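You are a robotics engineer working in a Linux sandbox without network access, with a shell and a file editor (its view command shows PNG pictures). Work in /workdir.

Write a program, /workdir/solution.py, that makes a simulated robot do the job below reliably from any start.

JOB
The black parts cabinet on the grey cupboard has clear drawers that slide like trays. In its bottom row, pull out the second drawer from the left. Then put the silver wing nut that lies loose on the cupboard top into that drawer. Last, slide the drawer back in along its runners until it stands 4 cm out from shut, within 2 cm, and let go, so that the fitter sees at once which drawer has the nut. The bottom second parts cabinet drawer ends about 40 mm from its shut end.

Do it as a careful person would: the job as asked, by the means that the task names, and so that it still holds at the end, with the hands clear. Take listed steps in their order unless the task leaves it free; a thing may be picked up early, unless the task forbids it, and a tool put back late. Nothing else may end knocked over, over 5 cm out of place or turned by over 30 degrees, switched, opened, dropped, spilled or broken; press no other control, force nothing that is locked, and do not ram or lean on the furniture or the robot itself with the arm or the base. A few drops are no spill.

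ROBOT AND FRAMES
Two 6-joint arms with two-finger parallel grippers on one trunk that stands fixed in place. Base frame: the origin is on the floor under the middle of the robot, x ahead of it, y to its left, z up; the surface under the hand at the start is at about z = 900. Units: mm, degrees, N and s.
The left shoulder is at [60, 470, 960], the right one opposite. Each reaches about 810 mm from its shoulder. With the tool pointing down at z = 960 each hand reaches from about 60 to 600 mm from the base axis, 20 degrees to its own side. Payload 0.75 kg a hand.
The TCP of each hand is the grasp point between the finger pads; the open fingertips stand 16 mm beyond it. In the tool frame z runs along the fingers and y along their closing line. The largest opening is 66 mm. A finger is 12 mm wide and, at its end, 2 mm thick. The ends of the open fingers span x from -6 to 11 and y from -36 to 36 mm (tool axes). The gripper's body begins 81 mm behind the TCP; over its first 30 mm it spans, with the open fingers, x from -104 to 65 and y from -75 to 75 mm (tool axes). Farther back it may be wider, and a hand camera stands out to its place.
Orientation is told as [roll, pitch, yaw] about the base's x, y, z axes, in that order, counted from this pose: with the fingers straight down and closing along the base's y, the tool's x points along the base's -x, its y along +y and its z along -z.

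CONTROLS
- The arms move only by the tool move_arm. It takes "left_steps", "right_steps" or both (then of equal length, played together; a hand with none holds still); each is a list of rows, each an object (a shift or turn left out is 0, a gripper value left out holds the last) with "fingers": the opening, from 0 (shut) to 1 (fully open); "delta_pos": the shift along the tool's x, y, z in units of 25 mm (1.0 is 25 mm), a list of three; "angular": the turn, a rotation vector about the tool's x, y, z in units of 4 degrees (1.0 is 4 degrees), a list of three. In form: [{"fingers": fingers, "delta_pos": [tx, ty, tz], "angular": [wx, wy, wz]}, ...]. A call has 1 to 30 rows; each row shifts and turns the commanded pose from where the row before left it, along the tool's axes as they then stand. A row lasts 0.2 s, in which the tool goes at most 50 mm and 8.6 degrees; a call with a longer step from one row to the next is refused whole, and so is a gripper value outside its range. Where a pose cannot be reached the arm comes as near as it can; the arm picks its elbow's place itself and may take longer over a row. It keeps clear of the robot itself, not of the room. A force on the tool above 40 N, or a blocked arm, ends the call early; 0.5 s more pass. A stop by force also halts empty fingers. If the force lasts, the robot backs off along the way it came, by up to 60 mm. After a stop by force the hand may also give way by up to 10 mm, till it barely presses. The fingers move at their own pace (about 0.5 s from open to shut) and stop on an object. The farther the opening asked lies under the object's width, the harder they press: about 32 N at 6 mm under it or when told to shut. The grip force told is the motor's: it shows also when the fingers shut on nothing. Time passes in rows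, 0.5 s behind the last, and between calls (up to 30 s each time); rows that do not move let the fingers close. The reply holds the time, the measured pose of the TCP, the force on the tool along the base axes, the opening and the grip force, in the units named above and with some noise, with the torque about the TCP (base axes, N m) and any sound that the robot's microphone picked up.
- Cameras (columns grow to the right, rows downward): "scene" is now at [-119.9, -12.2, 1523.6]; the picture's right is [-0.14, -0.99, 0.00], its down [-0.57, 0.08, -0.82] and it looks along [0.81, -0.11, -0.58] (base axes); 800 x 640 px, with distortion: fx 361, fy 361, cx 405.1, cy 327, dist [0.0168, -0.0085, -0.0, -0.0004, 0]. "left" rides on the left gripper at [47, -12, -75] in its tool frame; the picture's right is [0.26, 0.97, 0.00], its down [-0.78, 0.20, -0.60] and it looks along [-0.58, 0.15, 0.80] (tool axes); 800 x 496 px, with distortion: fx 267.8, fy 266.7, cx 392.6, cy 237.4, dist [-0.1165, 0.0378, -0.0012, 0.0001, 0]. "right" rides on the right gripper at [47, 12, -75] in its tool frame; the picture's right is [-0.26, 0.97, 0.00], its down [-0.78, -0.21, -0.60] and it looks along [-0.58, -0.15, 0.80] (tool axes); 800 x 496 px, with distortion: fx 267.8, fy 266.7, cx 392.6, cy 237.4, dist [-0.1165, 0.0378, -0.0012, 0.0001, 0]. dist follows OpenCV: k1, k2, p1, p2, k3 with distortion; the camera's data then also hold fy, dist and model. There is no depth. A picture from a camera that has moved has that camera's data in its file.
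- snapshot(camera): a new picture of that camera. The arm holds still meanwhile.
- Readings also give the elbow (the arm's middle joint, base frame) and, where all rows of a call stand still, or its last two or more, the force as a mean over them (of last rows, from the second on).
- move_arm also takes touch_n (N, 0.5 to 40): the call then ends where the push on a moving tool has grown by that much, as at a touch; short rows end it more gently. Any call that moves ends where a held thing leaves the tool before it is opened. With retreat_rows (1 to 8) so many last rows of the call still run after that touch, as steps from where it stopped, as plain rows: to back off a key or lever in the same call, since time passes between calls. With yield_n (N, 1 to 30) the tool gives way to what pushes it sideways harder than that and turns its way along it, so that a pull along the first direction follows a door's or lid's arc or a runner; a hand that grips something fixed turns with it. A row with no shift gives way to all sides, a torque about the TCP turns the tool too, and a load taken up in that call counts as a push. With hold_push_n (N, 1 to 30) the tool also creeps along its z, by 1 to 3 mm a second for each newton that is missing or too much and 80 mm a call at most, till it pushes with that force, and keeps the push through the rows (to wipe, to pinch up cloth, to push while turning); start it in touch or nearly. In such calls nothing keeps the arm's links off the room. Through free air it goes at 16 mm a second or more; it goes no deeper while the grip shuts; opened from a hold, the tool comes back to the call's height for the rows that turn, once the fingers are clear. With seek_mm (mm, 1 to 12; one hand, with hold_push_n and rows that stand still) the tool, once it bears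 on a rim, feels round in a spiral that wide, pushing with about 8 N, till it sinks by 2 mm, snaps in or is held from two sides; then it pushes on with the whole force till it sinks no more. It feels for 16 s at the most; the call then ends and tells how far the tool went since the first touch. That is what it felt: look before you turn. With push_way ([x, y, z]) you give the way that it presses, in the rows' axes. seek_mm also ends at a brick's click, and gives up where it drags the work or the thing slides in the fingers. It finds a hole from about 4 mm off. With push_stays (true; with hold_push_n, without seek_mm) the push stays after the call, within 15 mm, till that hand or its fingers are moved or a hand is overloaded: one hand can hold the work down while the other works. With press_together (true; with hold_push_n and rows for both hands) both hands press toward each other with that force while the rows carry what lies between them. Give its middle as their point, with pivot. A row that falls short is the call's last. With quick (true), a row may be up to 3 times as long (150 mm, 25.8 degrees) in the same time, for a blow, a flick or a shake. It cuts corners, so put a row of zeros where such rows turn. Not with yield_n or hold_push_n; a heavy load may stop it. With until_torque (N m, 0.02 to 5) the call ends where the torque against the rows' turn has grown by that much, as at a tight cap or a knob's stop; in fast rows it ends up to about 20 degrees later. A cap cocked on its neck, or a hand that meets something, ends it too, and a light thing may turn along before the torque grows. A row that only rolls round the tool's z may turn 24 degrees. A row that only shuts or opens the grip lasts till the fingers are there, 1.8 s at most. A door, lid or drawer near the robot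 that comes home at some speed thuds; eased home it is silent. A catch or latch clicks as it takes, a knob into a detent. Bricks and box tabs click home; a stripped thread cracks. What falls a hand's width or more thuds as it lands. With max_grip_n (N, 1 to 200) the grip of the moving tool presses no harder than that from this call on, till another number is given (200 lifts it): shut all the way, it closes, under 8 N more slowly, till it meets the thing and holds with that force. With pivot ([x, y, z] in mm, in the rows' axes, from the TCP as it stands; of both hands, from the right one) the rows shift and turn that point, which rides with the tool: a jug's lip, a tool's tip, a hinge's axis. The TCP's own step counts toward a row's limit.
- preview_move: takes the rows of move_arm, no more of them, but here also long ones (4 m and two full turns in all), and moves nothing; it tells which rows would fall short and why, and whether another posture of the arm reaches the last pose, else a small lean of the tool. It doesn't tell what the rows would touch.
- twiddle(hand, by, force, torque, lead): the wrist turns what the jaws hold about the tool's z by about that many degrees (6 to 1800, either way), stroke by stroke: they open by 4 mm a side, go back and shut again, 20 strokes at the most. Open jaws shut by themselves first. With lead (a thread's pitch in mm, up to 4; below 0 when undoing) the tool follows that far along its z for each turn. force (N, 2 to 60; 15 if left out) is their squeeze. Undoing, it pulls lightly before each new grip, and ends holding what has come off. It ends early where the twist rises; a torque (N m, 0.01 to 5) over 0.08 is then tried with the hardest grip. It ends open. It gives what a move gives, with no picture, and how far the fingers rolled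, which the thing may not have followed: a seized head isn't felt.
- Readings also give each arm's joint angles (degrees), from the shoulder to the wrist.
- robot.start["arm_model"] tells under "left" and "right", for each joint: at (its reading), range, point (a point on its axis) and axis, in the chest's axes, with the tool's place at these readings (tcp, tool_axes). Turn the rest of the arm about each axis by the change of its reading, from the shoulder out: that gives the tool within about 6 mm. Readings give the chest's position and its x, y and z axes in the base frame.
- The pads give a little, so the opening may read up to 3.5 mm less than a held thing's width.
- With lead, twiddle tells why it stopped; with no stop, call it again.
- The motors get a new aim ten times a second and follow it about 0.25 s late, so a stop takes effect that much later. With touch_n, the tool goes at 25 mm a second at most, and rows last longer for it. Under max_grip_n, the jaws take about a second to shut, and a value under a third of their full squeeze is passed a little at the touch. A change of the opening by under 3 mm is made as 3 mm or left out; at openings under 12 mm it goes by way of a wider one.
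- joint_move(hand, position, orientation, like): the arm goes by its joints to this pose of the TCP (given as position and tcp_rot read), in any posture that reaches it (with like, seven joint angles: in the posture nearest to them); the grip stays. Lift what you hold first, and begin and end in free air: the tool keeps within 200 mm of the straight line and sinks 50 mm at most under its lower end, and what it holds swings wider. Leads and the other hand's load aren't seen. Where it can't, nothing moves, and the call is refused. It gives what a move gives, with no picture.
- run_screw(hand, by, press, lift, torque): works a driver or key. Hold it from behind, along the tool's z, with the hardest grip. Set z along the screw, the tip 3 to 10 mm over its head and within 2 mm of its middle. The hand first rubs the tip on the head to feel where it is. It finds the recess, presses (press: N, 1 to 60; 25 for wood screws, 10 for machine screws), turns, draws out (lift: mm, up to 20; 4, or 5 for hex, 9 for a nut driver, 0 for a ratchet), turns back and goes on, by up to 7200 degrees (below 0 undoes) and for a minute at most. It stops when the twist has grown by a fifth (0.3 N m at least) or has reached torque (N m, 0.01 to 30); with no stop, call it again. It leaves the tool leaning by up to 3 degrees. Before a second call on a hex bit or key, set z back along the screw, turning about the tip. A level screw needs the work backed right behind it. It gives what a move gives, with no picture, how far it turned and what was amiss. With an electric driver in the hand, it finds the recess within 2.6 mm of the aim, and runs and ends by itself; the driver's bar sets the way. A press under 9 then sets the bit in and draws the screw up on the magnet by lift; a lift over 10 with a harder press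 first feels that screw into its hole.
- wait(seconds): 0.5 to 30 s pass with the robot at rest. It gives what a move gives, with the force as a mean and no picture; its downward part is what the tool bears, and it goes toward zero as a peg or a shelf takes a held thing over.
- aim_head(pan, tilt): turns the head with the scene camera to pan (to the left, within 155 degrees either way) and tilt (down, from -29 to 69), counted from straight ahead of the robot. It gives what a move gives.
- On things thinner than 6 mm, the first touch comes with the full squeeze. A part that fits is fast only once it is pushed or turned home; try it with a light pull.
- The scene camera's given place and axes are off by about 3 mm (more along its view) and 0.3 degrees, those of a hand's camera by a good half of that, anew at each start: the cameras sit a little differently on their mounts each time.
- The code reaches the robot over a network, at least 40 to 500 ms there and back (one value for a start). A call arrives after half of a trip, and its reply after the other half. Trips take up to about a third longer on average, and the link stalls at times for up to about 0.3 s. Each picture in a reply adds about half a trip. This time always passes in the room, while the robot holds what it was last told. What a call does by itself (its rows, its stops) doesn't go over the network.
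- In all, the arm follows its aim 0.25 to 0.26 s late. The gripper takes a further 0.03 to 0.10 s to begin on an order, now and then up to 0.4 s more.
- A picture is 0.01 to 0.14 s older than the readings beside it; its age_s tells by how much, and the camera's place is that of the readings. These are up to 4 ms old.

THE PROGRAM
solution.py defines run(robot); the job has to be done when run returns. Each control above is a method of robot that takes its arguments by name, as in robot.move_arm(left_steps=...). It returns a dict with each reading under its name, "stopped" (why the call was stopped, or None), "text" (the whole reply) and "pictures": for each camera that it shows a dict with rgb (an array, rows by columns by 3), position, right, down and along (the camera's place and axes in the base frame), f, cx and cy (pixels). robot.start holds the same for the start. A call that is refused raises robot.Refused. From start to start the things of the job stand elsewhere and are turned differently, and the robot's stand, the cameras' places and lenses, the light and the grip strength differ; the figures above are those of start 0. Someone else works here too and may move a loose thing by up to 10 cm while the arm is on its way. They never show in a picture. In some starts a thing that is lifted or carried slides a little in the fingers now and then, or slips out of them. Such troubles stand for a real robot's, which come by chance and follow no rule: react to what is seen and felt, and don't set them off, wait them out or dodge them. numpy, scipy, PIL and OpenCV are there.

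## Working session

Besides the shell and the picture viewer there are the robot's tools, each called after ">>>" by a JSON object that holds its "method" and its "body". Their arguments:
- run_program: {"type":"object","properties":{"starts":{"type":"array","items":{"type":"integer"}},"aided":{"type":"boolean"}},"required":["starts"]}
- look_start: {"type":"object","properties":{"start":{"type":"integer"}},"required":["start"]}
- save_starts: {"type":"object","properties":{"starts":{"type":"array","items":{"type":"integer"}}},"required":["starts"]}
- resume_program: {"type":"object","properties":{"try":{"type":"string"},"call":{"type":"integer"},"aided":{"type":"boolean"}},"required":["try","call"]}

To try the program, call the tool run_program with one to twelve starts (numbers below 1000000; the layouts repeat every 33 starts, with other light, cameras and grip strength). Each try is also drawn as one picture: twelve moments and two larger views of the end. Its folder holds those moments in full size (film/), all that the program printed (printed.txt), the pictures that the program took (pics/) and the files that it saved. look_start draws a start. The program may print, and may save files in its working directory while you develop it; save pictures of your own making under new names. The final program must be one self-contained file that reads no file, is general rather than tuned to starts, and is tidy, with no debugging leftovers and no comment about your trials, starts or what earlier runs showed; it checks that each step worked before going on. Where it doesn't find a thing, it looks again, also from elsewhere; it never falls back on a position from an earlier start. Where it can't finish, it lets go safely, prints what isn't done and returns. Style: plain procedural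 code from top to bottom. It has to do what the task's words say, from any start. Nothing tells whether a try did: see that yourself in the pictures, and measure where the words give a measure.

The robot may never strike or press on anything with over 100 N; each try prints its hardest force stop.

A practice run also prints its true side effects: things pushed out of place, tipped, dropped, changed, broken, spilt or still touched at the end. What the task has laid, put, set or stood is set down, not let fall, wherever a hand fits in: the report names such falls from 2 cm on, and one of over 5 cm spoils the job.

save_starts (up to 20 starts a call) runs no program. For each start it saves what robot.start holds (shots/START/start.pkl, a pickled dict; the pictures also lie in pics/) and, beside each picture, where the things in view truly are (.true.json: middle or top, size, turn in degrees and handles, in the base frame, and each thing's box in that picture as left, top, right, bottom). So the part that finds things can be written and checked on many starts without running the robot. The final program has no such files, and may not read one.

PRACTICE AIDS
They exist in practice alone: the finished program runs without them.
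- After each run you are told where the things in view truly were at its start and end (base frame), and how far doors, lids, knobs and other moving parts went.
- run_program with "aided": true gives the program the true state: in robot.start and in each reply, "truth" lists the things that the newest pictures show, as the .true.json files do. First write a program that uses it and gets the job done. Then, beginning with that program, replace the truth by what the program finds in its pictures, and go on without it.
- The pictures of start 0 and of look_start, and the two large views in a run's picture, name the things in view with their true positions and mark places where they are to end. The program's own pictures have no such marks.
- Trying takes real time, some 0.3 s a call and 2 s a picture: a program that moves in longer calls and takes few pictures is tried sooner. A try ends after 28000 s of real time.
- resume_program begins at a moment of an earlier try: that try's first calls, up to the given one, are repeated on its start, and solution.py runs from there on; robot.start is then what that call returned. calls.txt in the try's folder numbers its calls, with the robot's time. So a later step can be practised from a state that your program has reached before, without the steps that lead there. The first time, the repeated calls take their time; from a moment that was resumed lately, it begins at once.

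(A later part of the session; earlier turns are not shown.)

```bash
cd /workdir && cat src/10_head.py src/20_arm.py src/30_see.py
```

```text
"""Pull out a parts cabinet drawer, lay the wing nut in it and leave it 40 mm out.

Once the cabinet is found, all places are in its frame: the origin is on the cupboard top, under
the middle of the wanted drawer's front; x goes into the cabinet, y to the left and z up. The arms'
readings are too rough for the job, so each hand is placed by what its own camera sees.
"""
import contextlib
import itertools

import cv2
import numpy as np
from scipy.ndimage import gaussian_filter1d
from scipy.spatial.transform import Rotation

# The cabinet and its drawers (mm).
TOP_HEIGHT = 900.0
COLUMN, ROW = 97.2, 73.0
UPRIGHTS = COLUMN * np.array([1.5, 0.5, -0.5, -1.5, -2.5])
SHELVES = 2.5 + ROW * np.arange(5)
FRONT_X, FLOOR_Z, RIM_Z, HALF_WIDTH = -4.0, 12.0, 71.5, 44.0
TAB_X, TAB_Z, TAB_WIDTH = -18.0, 45.5, 55.0
PULLED_OUT, LEFT_OUT = 125.0, 40.0
TOP_LOW, TOP_HIGH = np.array([-295.0, -520.0]), np.array([-8.0, 185.0])
CLUTTER_HEIGHT = 155.0

# The hands (mm, tool axes) and the joints (degrees, from the waist to the wrist).
TIP = np.array([3.5, 0.0, 16.0])
FULL_GAP, WIDE_GAP, NUT_GAP, RELEASE_GAP = 66.0, 54.0, 36.0, 20.0
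POINT_DOWN = np.diag([-1.0, 1.0, -1.0])
TAB_AXES = Rotation.from_euler("y", -58, degrees=True).as_matrix() @ POINT_DOWN
HAND_TO_TOOL = np.array([[0.0, 0.0, 1.0], [0.0, 1.0, 0.0], [-1.0, 0.0, 0.0]])
JOINT_PLAY = np.array([0.15, 0.7, 0.35, 0.15, 0.25, 0.1])
JOINT_SAG = np.array([0.0, 0.9, -0.3, 0.0, 0.3, 0.0])

# How far an arm may be off from its readings: six joint angles, then a shift.
ERROR_AT_START = np.array([1.5, 1.0, 1.2, 3.5, 2.5, 3.5, 7.0, 7.0, 7.0])
ERROR_DRIFT = np.array([0.1, 0.2, 0.2, 0.5, 0.6, 0.5, 1.0, 1.0, 1.0])

UP = np.array([0.0, 0.0, 1.0])
RULED_OUT = 1000.0


class GiveUp(Exception):
    """A step can't be finished."""


def turn(axes, degrees):
    return Rotation.from_euler(axes, degrees, degrees=True).as_matrix()


def length(v):
    return np.linalg.norm(v, axis=-1)


# ---------------------------------------------------------------- arm kinematics

def make_arm(start, name):
    model = start["arm_model"][name]
    shoulder, elbow, wrist = (np.array(model["point"][k]) for k in (1, 3, 5))
    position, axes = read_pose(start, name)
    picture = start["pictures"][name]
    return {
        "name": name,
        "shoulder": shoulder + start["chest position"],
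        "links": (length(elbow - shoulder), length(wrist - elbow), length(model["tcp"] - wrist)),
        "camera_place": (picture["position"] - position) @ axes,
        "camera_axes": picture_axes(picture) @ axes,
        "error": np.zeros(9),
        "doubt": np.diag(ERROR_AT_START ** 2),
        "placed": False,
        "lead": np.zeros(6),
    }


def read_pose(reply, name):
    return np.array(reply[name + "_position"]), turn("xyz", reply[name + "_tcp_rot"]) @ POINT_DOWN


def in_site(job, position, axes):
    return (position - job["origin"]) @ job["axes"], job["axes"].T @ axes


def forward(job, arm, q):
    """TCP places and tool axes for joint angles; the last axis of q runs over the joints."""
    upper, fore, tool = arm["links"]
    upper_arm = turn("ZY", q[..., :2])
    forearm = turn("ZY", np.stack([q[..., 0], q[..., 1] + q[..., 2]], -1))
    hand = forearm @ turn("XYX", q[..., 3:])
    shoulder = (arm["shoulder"] - job["origin"]) @ job["axes"]
    tcp = shoulder + upper * upper_arm[..., 0] + fore * forearm[..., 0] + tool * hand[..., 0]
    return tcp, hand @ HAND_TO_TOOL


def inverse(job, arm, tcp, axes):
    """Joint angles with the elbow up; out of reach, the elbow comes out straight."""
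    upper, fore, tool = arm["links"]
    wrist = tcp - tool * axes[..., 2] - (arm["shoulder"] - job["origin"]) @ job["axes"]
    x, y, z = np.moveaxis(wrist, -1, 0)
    bend = np.arccos(np.clip((length(wrist) ** 2 - upper ** 2 - fore ** 2) / (2 * upper * fore), -1, 1))
    dip = -np.arctan2(z, np.hypot(x, y)) - np.arctan2(fore * np.sin(bend), upper + fore * np.cos(bend))
    waist, dip, bend = np.degrees([np.arctan2(y, x), dip, bend])
    forearm = turn("ZY", np.stack([waist, dip + bend], -1))
    hand = np.swapaxes(forearm, -1, -2) @ axes @ HAND_TO_TOOL.T
    wrist_angles = Rotation.from_matrix(hand).as_euler("XYX", degrees=True)
    return np.concatenate([np.stack([waist, dip, bend], -1), wrist_angles], -1)


def joint_room(q):
    """Degrees left before a joint's end, a straight elbow or a straight wrist."""
    return np.min([-9 - q[..., 1], q[..., 2] - 8, 160 - q[..., 2], 172 - np.abs(q[..., 3]),
                   q[..., 4] - 2, 123 - q[..., 4], 170 - np.abs(q[..., 5])], axis=0)


def read_joints(job, arm):
    return inverse(job, arm, *in_site(job, *read_pose(job["reply"], arm["name"])))


def true_pose(job, arm, q=None, error=None):
    """Where the tool is believed to be when its joints read q."""
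    q = read_joints(job, arm) if q is None else q
    error = arm["error"] if error is None else error
    tcp, axes = forward(job, arm, q + error[..., :6])
    return tcp + error[..., 6:], axes


def joints_for(job, arm, tip, axes):
    """The joint readings at which the point between the fingertips truly is at tip."""
    return inverse(job, arm, tip - axes @ TIP - arm["error"][6:], axes) - arm["error"][:6]


def tip_pose(job, arm):
    tcp, axes = true_pose(job, arm)
    return tcp + axes @ TIP, axes


def finger_gap(job, arm):
    return job["reply"][arm["name"] + "_finger_gap"]


def felt_force(job, arm):
    return length(job["reply"][arm["name"] + "_ft_force"])


# ---------------------------------------------------------------- free room

def edge_points(corners, spacing):
    """Points along the edges of a box-like solid whose corners are indexed [2][2][2]."""
    points = []
    for axis in range(3):
        for a, b in zip(*np.moveaxis(corners, axis, 0).reshape(2, 4, 3)):
            points.extend(np.linspace(a, b, int(length(b - a) / spacing) + 2))
    return np.unique(np.round(points, 1), axis=0)


def box_points(low, high, spacing):
    return edge_points(np.array(list(itertools.product(*zip(low, high))), float).reshape(2, 2, 2, 3), spacing)


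def hand_points(gap):
    """The outline of the fingers and of the rest of the hand, measured from between the fingertips."""
    sections = [(16, -2, 9, 2), (-10, -13, 16, 13), (-50, -31, 28, 22), (-72, -27, 27, 22)]
    fingers = []
    heights = np.linspace(-72, 16, 16)
    z, back, front, thick = np.array(sections[::-1], float).T
    for side, edge, depth in itertools.product((-1, 1), (back, front), (0, 1)):
        y = side * (gap / 2 + depth * np.interp(heights, z, thick))
        fingers.append(np.stack([np.interp(heights, z, edge), y, heights], -1))
    bracket = np.array([[[(x, y, z) for x, z in pair] for y in (-23, 23)]
                        for pair in (((-103, -100), (-112, -122)), ((-62, -118), (-72, -141)))], float)
    camera = [(52 + 11 * np.cos(a), y, -81 + 11 * np.sin(a)) for a in np.arange(8) * np.pi / 4 for y in (-20, 0, 20)]
    body = [box_points((-18, -76, -108), (23, 76, -77), 14), camera, edge_points(bracket, 24),
            box_points((-32, -32, -215), (32, 32, -105), 40)]
    return np.concatenate(fingers) - TIP, np.concatenate(body) - TIP


def furniture(out, hollow=False):
    """Boxes (low and high corner) round the cabinet, its tabs and the drawer that stands out."""
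    right, left, front = UPRIGHTS[-1] - 8, UPRIGHTS[0] + 8, FRONT_X - out
    boxes = [((FRONT_X, right, 0), (200, left, SHELVES[-1] + 8)),
             ((TAB_X, right, TAB_Z + ROW - 4), (0, left, SHELVES[-1])),
             ((TAB_X, right, TAB_Z - 3), (0, -COLUMN / 2, TAB_Z + 3)),
             ((TAB_X, COLUMN / 2, TAB_Z - 3), (0, left, TAB_Z + 3)),
             ((TAB_X - out, -TAB_WIDTH / 2, TAB_Z - 3), (front, TAB_WIDTH / 2, TAB_Z + 3))]
    if hollow:
        boxes += [((front, -HALF_WIDTH, 0), (front + 2.5, HALF_WIDTH, RIM_Z)),
                  ((front, -HALF_WIDTH, 0), (0, 2.5 - HALF_WIDTH, RIM_Z)),
                  ((front, HALF_WIDTH - 2.5, 0), (0, HALF_WIDTH, RIM_Z))]
    else:
        boxes += [((front, -HALF_WIDTH, 0), (0, HALF_WIDTH, RIM_Z))]
    return boxes


def surroundings(y=0.0):
    """Boxes over both sides of the cabinet, where other things may stand; they leave a hand's room round y."""
    return [((-300, -900, -100), (200, min(UPRIGHTS[-1] - 30, y - 95), CLUTTER_HEIGHT)),
            ((-300, max(UPRIGHTS[0] + 40, y + 95), -100), (200, 1200, CLUTTER_HEIGHT))]


def clearance(tips, axes, gap, boxes):
    """For each pose, the least distance from the hand to the boxes, and from its body to the top."""
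    fingers, body = hand_points(gap)
    points = (tips[:, None] + np.concatenate([fingers, body]) @ np.swapaxes(axes, 1, 2)).astype(np.float32)
    least = points[:, len(fingers):, 2].min(1)
    for low, high in np.array(boxes, np.float32):
        outside = np.maximum(low - points, points - high)
        distance = length(np.maximum(outside, 0)) + np.minimum(outside.max(-1), 0)
        least = np.minimum(least, distance.min(1))
    return least


# ---------------------------------------------------------------- moving

def stretch(q):
    """How far the arm reaches out, from 0 to 2."""
    return np.cos(np.radians(q[1])) + np.cos(np.radians(q[1] + q[2]))


def joint_play(q):
    """How far a moving joint trails its command; the shoulder's share grows with its load."""
    return JOINT_PLAY * (1, max(stretch(q), 1), 1, 1, 1, 1)


def command_for(q, lead):
    """The command that has the joints at q; lead, from -1 to 1, tells which way each one last went."""
    return q + lead * joint_play(q) - JOINT_SAG * stretch(q)


def send(job, arm, rows):
    """Plays rows; tells whether all of them ran."""
    for first in range(0, len(rows), 30):
        job["reply"] = job["robot"].move_arm(**{arm["name"] + "_steps": rows[first:first + 30]})
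        if job["reply"]["stopped"]:
            print(f"The {arm['name']} arm was {job['reply']['stopped']}")
            arm["lead"] = np.zeros(6)
            return False
    return True


def rows_between(job, arm, commands):
    """The rows that lead from the first of some joint commands through the others."""
    tcp, axes = forward(job, arm, np.array(commands))
    rows = []
    for k in range(len(commands) - 1):
        shift = (tcp[k + 1] - tcp[k]) @ axes[k]
        twist = Rotation.from_matrix(axes[k].T @ axes[k + 1]).as_rotvec(degrees=True)
        parts = int(max(length(shift) / 45, length(twist) / 8)) + 1
        rows += [{"delta_pos": (shift / 25 / parts).tolist(), "angular": (twist / 4 / parts).tolist()}] * parts
    return rows


def follow(job, arm, path, gap=None):
    """Takes the joints' readings along a path; tells whether it got to the end."""
    q = read_joints(job, arm)
    commands = [command_for(q, arm["lead"])]
    for goal in path:
        arm["lead"], q = np.clip(arm["lead"] + 25 * (goal - q), -1, 1), goal
        commands.append(command_for(q, arm["lead"]))
    rows = rows_between(job, arm, commands)
    if gap is not None:
        rows[0] = dict(rows[0], fingers=gap / FULL_GAP)
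    return send(job, arm, rows)


def ease_off(job, arm, pressed):
    """Takes the strain off the joints without moving them, after a push of so many mm against something."""
    tip, axes = tip_pose(job, arm)
    strained = command_for(joints_for(job, arm, tip + pressed, axes), arm["lead"])
    arm["lead"] = np.zeros(6)
    send(job, arm, rows_between(job, arm, [strained, command_for(read_joints(job, arm), 0)]))


def move_straight(job, arm, tip, axes, step=12.0):
    """Moves the fingertips along a line, by so many mm a row."""
    tip_now, axes_now = tip_pose(job, arm)
    twist = Rotation.from_matrix(axes_now.T @ axes).as_rotvec()
    count = int(max(length(tip - tip_now) / step, np.degrees(length(twist)) / 4)) + 1
    share = np.arange(1, count + 1)[:, None] / count
    return follow(job, arm, joints_for(job, arm, tip_now + share * (tip - tip_now),
                                       axes_now @ Rotation.from_rotvec(share * twist).as_matrix()))


def shift_hand(job, arm, shift, step=8.0):
    tip, axes = tip_pose(job, arm)
    return move_straight(job, arm, tip + shift, axes, step)


def nudge(job, arm, tip, axes):
    """Takes out a small miss, sparing those joints whose play would spoil more than their step mends."""
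    q = read_joints(job, arm)
    tcp, turned = true_pose(job, arm, q + 0.01 * np.eye(7, 6, -1))
    twists = Rotation.from_matrix(turned @ axes.T).as_rotvec(degrees=True)
    misses = np.concatenate([tcp + turned @ TIP - tip, 0.8 * twists], -1)
    miss, slopes = misses[0], (misses[1:] - misses[0]) / 0.01
    choices = []
    for used in itertools.product((0, 1), repeat=6):
        part = slopes * np.array(used)[:, None]
        step = -np.linalg.solve(part @ part.T + 0.2 * np.eye(6), part @ miss)
        unsure = used * joint_play(q) * np.where(step * arm["lead"] < 0, 0.3, 0.06) * length(slopes)
        choices.append((np.hypot(length(miss + step @ slopes), length(unsure)), step))
    return follow(job, arm, [q + min(choices, key=lambda choice: choice[0])[1]])


def settle(job, arm, tip, axes, within=1.5, step=12.0):
    """Moves straight to a pose and takes out what friction leaves, but doesn't push on against a hindrance."""
    if length(tip_pose(job, arm)[0] - tip) > 10 and not move_straight(job, arm, tip, axes, step):
        return
    in_vain = 0.0
    for _ in range(6):
        before = tip_pose(job, arm)[0]
        if length(before - tip) < within or in_vain > (8 if felt_force(job, arm) < 22 else 2):
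            return
        if not nudge(job, arm, tip, axes):
            return
        in_vain += max(length(before - tip) - length(tip_pose(job, arm)[0] - before), 0)


def plan_swing(job, arm, tip, axes, gap):
    """A path of the joints to a pose, on the lowest arc that is clear of everything."""
    start, goal = read_joints(job, arm), joints_for(job, arm, tip, axes)
    share = np.linspace(0, 1, 41)[:, None]
    boxes = furniture(job["out"]) + surroundings()
    best = None
    for rise, draw_in in itertools.product((0, 4, 8, 14, 22), (0, 8, 16, 28)):
        bulge = np.array([0, -rise - draw_in, 1.5 * draw_in, 0, rise / 2 - draw_in / 2, 0])
        path = start + share * (goal - start) + np.sin(np.pi * share) * bulge
        tcp, turned = true_pose(job, arm, path)
        tips = tcp + turned @ TIP
        room = np.minimum(clearance(tips, turned, gap, boxes), tips[:, 2] - 25)
        wanted = np.minimum(35, np.minimum(room[0] + 150 * share[:, 0], room[-1] + 150 * (1 - share[:, 0])))
        strain = np.maximum(min(0, joint_room(start), joint_room(goal)) - joint_room(path), 0).max()
        cost = 10 * np.maximum(wanted - room, 0).max() + 20 * strain + rise + draw_in / 2
        if best is None or cost < best[0]:
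            best = cost, path, tcp, turned
    _, path, tcp, turned = best
    twist = Rotation.from_matrix(np.swapaxes(turned[:-1], 1, 2) @ turned[1:]).magnitude()
    rows = np.concatenate([[0], np.cumsum(np.maximum(length(np.diff(tcp, axis=0)) / 25, np.degrees(twist) / 6) + 1e-6)])
    share = np.linspace(0, 1, int(rows[-1]) + 4)[1:]
    eased = rows[-1] * (share - np.sin(2 * np.pi * share) / 12)
    return np.stack([np.interp(eased, rows, joint) for joint in path.T], -1)


def travel(job, arm, tip, axes, gap=None):
    """Swings the arm to a pose; after a stop it draws back and goes on from there."""
    for _ in range(3):
        if follow(job, arm, plan_swing(job, arm, tip, axes, max(finger_gap(job, arm), gap or 0)), gap):
            return
        shift_hand(job, arm, (-15, 0, 30))
    raise GiveUp(f"the {arm['name']} arm's way is blocked")


def set_fingers(job, arm, gap):
    """Opens or shuts the fingers; gives the gap that they come to."""
    for _ in range(2):
        if send(job, arm, [{"fingers": gap / FULL_GAP}, {}, {}]):
            break
    return finger_gap(job, arm)


def rest_pose(job, arm, aside=0.0):
    """A pose high up before the arm's own shoulder, out of the head camera's way."""
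    place = arm["shoulder"] + (200, np.sign(arm["shoulder"][1]) * aside, 195)
    return in_site(job, place, POINT_DOWN)


def park(job, arm, aside=0.0):
    tip, axes = rest_pose(job, arm, aside)
    if length(tip_pose(job, arm)[0] - tip) > 40:
        travel(job, arm, tip, axes)


# ---------------------------------------------------------------- cameras

def picture_axes(picture):
    """The picture's right, down and along as the rows of a true rotation."""
    u, _, v = np.linalg.svd([picture["right"], picture["down"], picture["along"]])
    return u @ v


def take_view(job, camera):
    """A new picture in grey, with its lens and with its camera's pose as read."""
    picture = job["robot"].snapshot(camera=camera)["pictures"][camera]
    place, axes = in_site(job, np.array(picture["position"]), picture_axes(picture).T)
    grey = cv2.cvtColor(np.asarray(picture["rgb"], np.uint8), cv2.COLOR_RGB2GRAY).astype(np.float32)
    return dict(picture, grey=grey, shown=np.ones_like(grey), place=place, axes=axes.T)


def project(view, seen):
    """Pixels of points that are given in the camera's own axes; far out if they can't be in view."""
    depth = np.maximum(seen[..., 2], 1e-3)
    x, y = np.clip(seen[..., 0] / depth, -3, 3), np.clip(seen[..., 1] / depth, -3, 3)
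    k1, k2, p1, p2, k3 = view["dist"]
    r = x * x + y * y
    radial = 1 + r * (k1 + r * (k2 + r * k3))
    u = view["f"] * (x * radial + 2 * p1 * x * y + p2 * (r + 2 * x * x)) + view["cx"]
    v = view["fy"] * (y * radial + p1 * (r + 2 * y * y) + 2 * p2 * x * y) + view["cy"]
    return np.where((r < 6)[..., None], np.stack([u, v], -1), -100).astype(np.float32)


def sample(view, image, seen):
    """The image's values at points in the camera's own axes; 0 where they are out of view."""
    pixels = project(view, seen).reshape(-1, seen.shape[-2], 2)
    return cv2.remap(image, pixels, None, cv2.INTER_LINEAR).reshape(seen.shape[:-1])


def to_camera(view, points):
    return (points - view["place"]) @ view["axes"].T


# ---------------------------------------------------------------- the cabinet's black grid

def grid_marks():
    """Points on the middle lines of the cabinet's bars, the way across each bar, and its width."""
    marks = [(0, y, z + t * ROW, 0, 1, 0, 12.5 if y in UPRIGHTS[[0, -1]] else 8)
             for y in UPRIGHTS for z in SHELVES[:-1] for t in (0.2, 0.4, 0.6, 0.8)]
    marks += [(0, y + t * COLUMN, z, 0, 0, 1, 8.5)
              for z in SHELVES for y in UPRIGHTS[1:] for t in (0.16, 0.33, 0.5, 0.67, 0.84)]
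    marks = np.array(marks)
    return marks[:, :3], marks[:, 3:6], marks[:, 6]


def find_bars(view, reach):
    """Which marks have a dark bar within reach, and where its middle is on the cabinet's front."""
    marks, across, width = grid_marks()
    steps = np.arange(-reach - 12, reach + 12.1, 0.25)
    lines = marks[:, None] + steps[:, None] * across[:, None]
    along = np.cross(across, (1, 0, 0))[:, None]
    shade = np.mean([sample(view, view["grey"], to_camera(view, lines + s * along)) for s in (-3, 0, 3)], 0)
    slope = gaussian_filter1d(shade, 2.5, axis=1, order=1)
    best, middle, half = np.zeros((3, len(marks)))
    for span in range(22, 61):
        centres = (steps[:-span] + steps[span:]) / 2
        edges = np.maximum(-slope[:, :-span], 0) * np.maximum(slope[:, span:], 0)
        edges *= (np.abs(centres) <= reach) * (np.abs(span / 4 - width) <= 2.5)[:, None]
        better = edges.max(1) > best
        best[better], middle[better], half[better] = edges.max(1)[better], centres[edges.argmax(1)][better], span / 8
    off = steps - middle[:, None]

    def mean_shade(where):
        return (shade * where).sum(1) / np.maximum(where.sum(1), 1)

    dark = mean_shade(np.abs(off) < half[:, None] - 1)
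    beside = np.minimum(*(mean_shade(np.abs(side * off - half[:, None] - 2.5) < 1.5) for side in (-1, 1)))
    found = (shade.min(1) > 0) & (beside > 1.35 * dark + 8) & (np.abs(middle) < reach - 0.1)
    return found, marks + middle[:, None] * across


def fit_grid(view, camera_of, first, expected, doubt):
    """Fits the state that gives the camera's pose to the bars; returns it, its doubt and the marks that agree."""
    marks, across, _ = grid_marks()
    state, prior = first.copy(), np.linalg.inv(doubt)
    for reach in (10, 6, 4, 3):
        place, axes = camera_of(state)
        found, middles = find_bars(dict(view, place=place, axes=axes), reach)
        rays = (middles[found] - place) @ axes.T
        noise = np.hypot(0.7, 0.4 * length(rays) / view["f"])

        def misfit(trial):
            place, axes = camera_of(trial)
            ways = rays @ axes
            return ((place - ways * place[0] / ways[:, :1] - marks[found]) * across[found]).sum(1) / noise

        slopes = np.array([(misfit(state + 0.01 * d) - misfit(state)) / 0.01 for d in np.eye(len(state))])
        for _ in range(6):
            miss = misfit(state)
            weight = 0.2 / (1 + (miss / (reach / 2)) ** 2)
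            knowledge = prior + (slopes * weight) @ slopes.T
            state -= np.linalg.solve(knowledge, prior @ (state - expected) + slopes @ (weight * miss))
    return state, np.linalg.inv(knowledge), int((np.abs(misfit(state)) < 2).sum())


def search_cabinet(view):
    """The cabinet's rough x, y, z and turn in the base frame, from a view of the head camera."""
    shade = np.log(cv2.GaussianBlur(view["grey"], (0, 0), 0.8) + 8)
    thin_dark = np.minimum(cv2.morphologyEx(shade, cv2.MORPH_BLACKHAT, np.ones((9, 9), np.uint8)), 0.6)
    heights = TOP_HEIGHT + np.concatenate([SHELVES, SHELVES[:-1] + 0.3 * ROW, SHELVES[:-1] + 0.7 * ROW])
    sideways, bars = np.arange(-900, 900, 3.0), np.round((UPRIGHTS[::-1] - UPRIGHTS[-1]) / 3).astype(int)
    whole, upright = np.full(bars[-1] + 1, 1 / bars[-1]), np.zeros(bars[-1] + 1)
    upright[bars] = 1 / len(bars)
    best = -np.inf, None
    for yaw, distance in itertools.product(np.arange(-30, 31, 3), np.arange(350, 900, 5)):
        line = np.stack([np.full_like(sideways, distance), sideways, 0 * sideways], -1) @ turn("z", yaw).T
        dark = sample(view, thin_dark, to_camera(view, line + heights[:, None, None] * UP))
        on_shelves, between = dark[:5].mean(0), dark[5:].mean(0)
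        score = np.correlate(on_shelves - 2 * between, whole) + np.correlate(between, upright)
        if score.max() > best[0]:
            origin = line[score.argmax()] + turn("z", yaw) @ (0, -UPRIGHTS[-1], TOP_HEIGHT)
            best = score.max(), np.append(origin, yaw)
    return best[1]


def locate_cabinet(view):
    """The cabinet's x, y, z and turn in the base frame, or None."""
    def camera_of(state):
        return (view["place"] - state[:3]) @ turn("z", state[3]), view["axes"] @ turn("z", state[3])

    rough = search_cabinet(view)
    state, _, agreeing = fit_grid(view, camera_of, rough, rough, np.diag([20.0, 20.0, 2.0, 4.0]) ** 2)
    place, axes = camera_of(state)
    found, _ = find_bars(dict(view, place=place, axes=axes), 4)
    marks = grid_marks()[0]
    leftmost = found[marks[:, 1] > UPRIGHTS[1] + 1].mean()
    return state if agreeing > 0.55 * len(marks) and leftmost > 0.4 else None


def look(job, arm):
    """A view from a hand, posed by the cabinet's grid where that shows; it also mends the arm's error."""
    view = take_view(job, arm["name"])
    tool = view["axes"].T @ arm["camera_axes"]
    q = inverse(job, arm, view["place"] - tool @ arm["camera_place"], tool)

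    def camera_of(error):
        tcp, axes = true_pose(job, arm, q, error)
        return tcp + axes @ arm["camera_place"], arm["camera_axes"] @ np.swapaxes(axes, -1, -2)

    moved = length(q - arm.get("looked_from", q))
    arm["looked_from"] = q
    arm["doubt"] = arm["doubt"] + np.diag(ERROR_DRIFT ** 2) * min(0.3 + moved / 20, 3)
    trials = np.random.default_rng(0).multivariate_normal(arm["error"], 1.5 * arm["doubt"], 3000)
    marks, across, _ = grid_marks()
    places, axes = camera_of(trials)
    shade = cv2.GaussianBlur(np.log(view["grey"] + 8), (0, 0), 1.5)
    on, one_side, other_side = (sample(view, shade, (marks + s * across - places[:, None]) @ np.swapaxes(axes, 1, 2))
                                for s in (0, -10, 10))
    score = (np.clip(np.minimum(one_side, other_side) - on, 0, 0.6) * (on > 1)).sum(1)
    fits = [fit_grid(view, camera_of, first, arm["error"], arm["doubt"]) for first in trials[np.argsort(-score)[:3]]]
    error, doubt, agreeing = max(fits, key=lambda fit: fit[2])
    if agreeing >= 25:
        arm["error"], arm["doubt"], arm["placed"] = error, doubt, True
    view["place"], view["axes"] = camera_of(arm["error"])
    fingers = hand_points(finger_gap(job, arm))[0] + TIP
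    for finger in np.split(fingers[fingers[:, 2] > -52], 2):
        outline = cv2.convexHull(project(view, (finger - arm["camera_place"]) @ arm["camera_axes"].T).astype(np.int32))
        cv2.fillConvexPoly(view["shown"], outline, 0)
    view["shown"] = cv2.erode(view["shown"], np.ones((15, 15)))
    return view
```

```bash
cd /workdir && cat src/40_nut.py src/50_drawer.py src/60_plan.py
```

```text
# ---------------------------------------------------------------- the wing nut

def nut_points():
    """Points that fill the upright nut, from the middle of its hub; the wings lie along x."""
    x, y, z = np.mgrid[-19:19.1:0.7, -6.3:6.4:0.7, -5:14.1:0.7].reshape(3, -1)
    along, across = 0.76 * (np.abs(x) - 11.3) + 0.65 * (z - 6.5), 0.76 * (z - 6.5) - 0.65 * (np.abs(x) - 11.3)
    wings = ((along / 10) ** 2 + (across / 4) ** 2 < 1) & (np.abs(y) < 1)
    return np.stack([x, y, z], -1)[wings | (np.hypot(x, y) < 6.2) & (z < 5)]


def detail(view, seen, grain):
    """How busy the picture is at a grid of points, from 0 to 1; grain is a pixel's size in that grid."""
    shade = np.log(sample(view, view["grey"], seen) + 8)
    shade = cv2.GaussianBlur(shade, (0, 0), max(0.6, 0.5 * grain))
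    slope = np.hypot(*np.gradient(shade)) * max(1.0, grain)
    shown = cv2.erode(sample(view, view["shown"], seen), np.ones((5, 5))) > 0.99
    if not shown.any():
        return np.zeros_like(shade)
    return (np.clip((slope - 2 * np.median(slope[shown])) / 0.09, 0, 1) * shown).astype(np.float32)


def match_nut(view, near):
    """The best fit of the nut's shape, upright or on its side, near a place; unlike a stain, it has glints."""
    ray = near - view["place"]
    across = np.cross(ray, UP) / length(np.cross(ray, UP))
    plane = np.array([np.cross(ray, across) / length(ray), across])
    steps = np.arange(-48.0, 49.0)
    grain = length(ray) / view["f"]
    seen = to_camera(view, near + steps[:, None, None] * plane[0] + steps[:, None] * plane[1])
    busy, shade = detail(view, seen, grain), np.log(sample(view, view["grey"], seen) + 8)
    solid, best = nut_points(), {"score": 0.0}
    for lean, yaws in ((0, range(0, 180, 6)), (105, range(0, 360, 12))):
        for yaw in yaws:
            points = solid @ turn("xz", (lean, yaw)).T
            points = points @ plane.T / (1 + points @ ray / (ray @ ray))[:, None]
            shape = np.zeros((69, 69), np.float32)
            shape[tuple(np.round(np.clip(points, -34, 34) + 34).astype(int).T)] = 1
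            shape = np.minimum(1.6 * cv2.GaussianBlur(shape, (0, 0), max(1.0, 0.7 * grain)), 1)
            _, score, _, (column, row) = cv2.minMaxLoc(cv2.matchTemplate(busy, shape, cv2.TM_CCOEFF_NORMED))
            under = np.s_[row:row + 69, column:column + 69]
            strength, contrast = (busy[under] * shape).sum() / shape.sum(), np.ptp(shade[under][shape > 0.5])
            score *= min(1.0, strength / 0.55) * min(1.0, contrast / 0.75) * (0.93 if lean else 1.0)
            if score > best["score"]:
                way = ray + (np.array([row, column]) - 14) @ plane
                best = {"score": score, "place": view["place"] + way * ray[2] / way[2], "yaw": yaw}
    return best


def spot_nut(view, low, high, least, floor=0.0):
    """The nut, if it shows well enough between two corners (x, y) of a level floor."""
    places = np.stack(np.meshgrid(np.arange(low[0] - 30, high[0] + 30, 1.5), np.arange(low[1] - 30, high[1] + 30, 1.5),
                                  floor + 8, indexing="ij"), -1)[:, :, 0]
    grain = length(places.mean((0, 1)) - view["place"]) / view["f"] / 1.5
    busy = detail(view, to_camera(view, places), grain)
    lone = cv2.GaussianBlur(busy, (0, 0), 5) - 2 * cv2.GaussianBlur(busy, (0, 0), 15)
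    lone *= ((places[..., :2] >= low) & (places[..., :2] <= high)).all(-1)
    peaks = (lone == cv2.dilate(lone, np.ones((15, 15)))) & (lone > 0.02)
    likely = places[peaks][np.argsort(-lone[peaks])[:6]]
    nuts = [nut for place in likely if (nut := match_nut(view, place - 3 * UP))["score"] > least]
    nuts = [nut for nut in nuts if length(np.clip(nut["place"][:2], low, high) - nut["place"][:2]) < 3]
    return max(nuts, key=lambda nut: nut["score"], default=None)


def hide(view, points):
    """Leaves what lies within some points out of a view, so that its edges aren't taken for the nut's."""
    pixels = project(view, to_camera(view, points))
    pixels = pixels[pixels[:, 0] != -100]
    if len(pixels):
        cv2.fillConvexPoly(view["shown"], cv2.convexHull(pixels.astype(np.int32)), 0)


def hide_furniture(job, view):
    for low, high in furniture(job["out"]):
        hide(view, box_points(np.maximum(low, (-999, -999, 2)), high, 10))
    return view


# ---------------------------------------------------------------- finding the cabinet

def aim_head(job, place):
    """Turns the head toward a place."""
    x, y, z = job["origin"] + job["axes"] @ place - job["head"]
    pan, tilt = np.degrees([np.arctan2(y, x), np.arctan2(-z, np.hypot(x, y))])
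    job["reply"] = job["robot"].aim_head(pan=float(pan), tilt=float(min(tilt, 65)))


def find_cabinet(job):
    """Sets the cabinet's frame, with both arms drawn out of the head camera's way."""
    for aside, ahead in itertools.product((0, 160), (0, -400, 400)):
        for arm in job["arms"]:
            if ahead == 0:
                move_straight(job, arm, *rest_pose(job, arm, aside), step=30)
        aim_head(job, np.array([560.0, ahead, 1000.0]))
        found = locate_cabinet(take_view(job, "scene"))
        if found is not None:
            job["origin"], job["axes"] = found[:3], turn("z", found[3])
            return
    raise GiveUp("the parts cabinet was not found")


def take_bearings(job, arm):
    """Shows the cabinet to a hand that hasn't seen it yet, to learn the error of that arm's readings."""
    shoulder = in_site(job, arm["shoulder"], POINT_DOWN)[0]
    for back, height, pitch in ((210, 150, -45), (250, 190, -55), (170, 130, -55)):
        if arm["placed"]:
            return
        tip = np.array([-back, np.clip(shoulder[1], -150, 50), height])
        yaw = np.degrees(np.arctan2(tip[1] - shoulder[1], tip[0] - shoulder[0])) / 2
        travel(job, arm, tip, turn("yz", (pitch, yaw)) @ POINT_DOWN, FULL_GAP)
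        look(job, arm)
    if not arm["placed"]:
        raise GiveUp(f"the {arm['name']} hand's camera doesn't find the cabinet")


# ---------------------------------------------------------------- the drawer

def tab_grip(out):
    """Where the fingertips are when they hold the tab of a drawer that stands so far out."""
    return np.array([TAB_X + 8 - out, 0, TAB_Z - 2])


def holds_tab(gap):
    return TAB_WIDTH - 6 < gap < TAB_WIDTH + 4


def take_tab(job, arm):
    """Shuts the fingers on both ends of the drawer's tab, feeling farther in for it; tells whether they hold it."""
    ahead = tab_grip(job["out"]) - (24, 0, 0)
    travel(job, arm, ahead + (-26, 0, 20), TAB_AXES, FULL_GAP)
    for _ in range(4):
        look(job, arm)
        if length(tip_pose(job, arm)[0] - ahead) < 2.5:
            break
        settle(job, arm, ahead, TAB_AXES)
    settle(job, arm, tab_grip(job["out"] + 6), TAB_AXES, step=6)
    for out in np.arange(job["out"], max(job["out"] - 40, -7), -6):
        nudge(job, arm, tab_grip(out), TAB_AXES)
        if holds_tab(set_fingers(job, arm, TAB_WIDTH - 15)):
            return True
        set_fingers(job, arm, FULL_GAP)
        job["out"] = max(out, 0)
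    return False


def slide_drawer(job, goal):
    """Slides the drawer by its tab till it stands so far out, and lets go."""
    stroke = np.array([tab_grip(0), tab_grip(PULLED_OUT + 50)])
    arm = max(job["arms"], key=lambda arm: joint_room(joints_for(job, arm, stroke, TAB_AXES)).min())
    work_with(job, arm)
    for _ in range(4):
        held = take_tab(job, arm)
        for step in (7, 3):
            to_go = tab_grip(goal)[0] - tip_pose(job, arm)[0][0]
            if held and abs(to_go) > 1.5:
                shift_hand(job, arm, (to_go, 0, 0), step)
                look(job, arm)
                held = holds_tab(finger_gap(job, arm))
                if held:
                    job["out"] = min(tab_grip(0)[0] - tip_pose(job, arm)[0][0], PULLED_OUT)
        set_fingers(job, arm, FULL_GAP)
        shift_hand(job, arm, (-35, 0, 12), 12)
        if held and abs(job["out"] - goal) < 8:
            return
    raise GiveUp(f"the drawer could not be slid to {goal:.0f} mm out")


def is_pulled_out(job):
    return job["out"] > PULLED_OUT - 15


def work_with(job, arm):
    """Gets the other arm out of the way and this one ready."""
    for other in job["arms"]:
        if other is not arm:
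            park(job, other)
    take_bearings(job, arm)


# ---------------------------------------------------------------- choosing poses
# A pose is a row: the fingertips' x, y and z, then the hand's roll, pitch and yaw.

def pose_axes(poses):
    return turn("xyz", poses[..., 3:6]) @ POINT_DOWN


def cheapest(low, high, cost):
    """The row between two limits that costs least, by narrowing random draws; None if none will do."""
    random, span = np.random.default_rng(0), np.subtract(high, low)
    rows = random.uniform(low, high, (900, len(span)))
    for spread in (0.1, 0.05, 0.025, 0.012):
        good = rows[np.argsort(cost(rows))[:16]]
        others = np.repeat(good, 10, 0) + spread * span * random.normal(size=(160, len(span)))
        rows = np.concatenate([good, np.clip(others, low, high)])
    costs = cost(rows)
    return {"pose": rows[costs.argmin()], "cost": costs.min()} if costs.min() < RULED_OUT else None


def best_plan(job, plan_for, favoured=None):
    """The arm with the cheapest plan, and that plan; twice None if neither has one."""
    plans = [(arm, plan) for arm in job["arms"] if (plan := plan_for(arm))]
    return min(plans, key=lambda choice: choice[1]["cost"] - 4 * (choice[0] is favoured), default=(None, None))


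def reach_cost(job, arm, poses):
    """Grows toward the end of the arm's reach, at the pose or on the way down to it."""
    axes = pose_axes(poses)
    room = np.minimum(*(joint_room(joints_for(job, arm, poses[:, :3] + rise * UP, axes)) for rise in (0, 80)))
    return (np.maximum(28 - room, 0) / 8) ** 2 + RULED_OUT * (room < 4)


def room_cost(poses, gap, boxes, wanted):
    """Grows as the hand has less than the wanted room round it."""
    room = np.minimum(*(clearance(poses[:, :3] + rise * UP, pose_axes(poses), gap, boxes) for rise in (0, 50)))
    return 25 * (np.maximum(wanted - room, 0) / wanted) ** 2 + RULED_OUT * (room < wanted / 5)


def askew(yaw, wings):
    return np.abs((yaw - wings + 90) % 180 - 90)


def grip_cost(poses, wings, gap=NUT_GAP):
    """Least where the fingers close level and across the wings, leaning a little, with the cabinet in view."""
    roll, pitch, yaw = poses[:, 3:6].T
    off = askew(yaw, wings)
    fit = (off / 13) ** 2 + RULED_OUT * (off > 36) if gap == NUT_GAP else 12 + off / 6
    lean = (roll / 5) ** 2 + ((pitch + 15) / 16) ** 2 + (np.minimum(pitch + 33, 0) / 6) ** 2
    return fit + lean + (yaw / 90) ** 2


def plan_pick(job, arm, nut, out):
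    """How an arm takes the nut while the drawer stands so far out: across its wings, or else opened wide for them."""
    tip = (*nut["place"][:2], 2)
    boxes = furniture(out) + surroundings(tip[1])
    for gap in (NUT_GAP, WIDE_GAP):
        plan = cheapest((*tip, -15, -48, -180), (*tip, 15, 15, 180), lambda poses: (
            reach_cost(job, arm, poses) + room_cost(poses, gap, boxes, 22) + grip_cost(poses, nut["yaw"], gap)))
        if plan:
            return dict(plan, gap=gap)
    return None


def plan_look(job, arm, tip):
    """How an arm looks down from a place."""
    return cheapest((*tip, -10, -45, -30), (*tip, 10, -10, 30), lambda poses: (
        reach_cost(job, arm, poses) + room_cost(poses, FULL_GAP, furniture(job["out"]), 22) + grip_cost(poses, 0)))


def plan_into_drawer(job, arm, out):
    """How an arm reaches down to the floor of the open drawer."""
    return cheapest((-80, -18, FLOOR_Z + 4, -14, -44, -8), (-40, 18, FLOOR_Z + 11, 14, -26, 8), lambda poses: (
        reach_cost(job, arm, poses) + 2 * room_cost(poses, RELEASE_GAP, furniture(out, hollow=True), 10)
        + 0.6 * (poses[:, 2] - FLOOR_Z) + (poses[:, 3] / 10) ** 2))


def plan_aside(job, arm, grip, taker):
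    """Where an arm stands the nut down again, out of the drawer's way, so that the taker gets it well."""
    roll, pitch = grip["pose"][3:5]

    def cost(rows):
        """A row is the pose that sets the nut down, then the roll, pitch and yaw that take it again."""
        taking = np.concatenate([rows[:, :3], rows[:, 6:]], 1)
        return (reach_cost(job, arm, rows) + room_cost(rows, grip["gap"], furniture(job["out"]), 22)
                + reach_cost(job, taker, taking) + room_cost(taking, NUT_GAP, furniture(PULLED_OUT), 22)
                + grip_cost(taking, rows[:, 5] + grip["wings"]) + (rows[:, 5] / 90) ** 2
                + ((rows[:, 0] + 205) / 20) ** 2 + 2 * np.exp(-(rows[:, 1] / 50) ** 2))

    return cheapest((-240, -190, 2, roll, pitch, -180, -15, -48, -180),
                    (-185, 110, 2, roll, pitch, 180, 15, 15, 180), cost)
```

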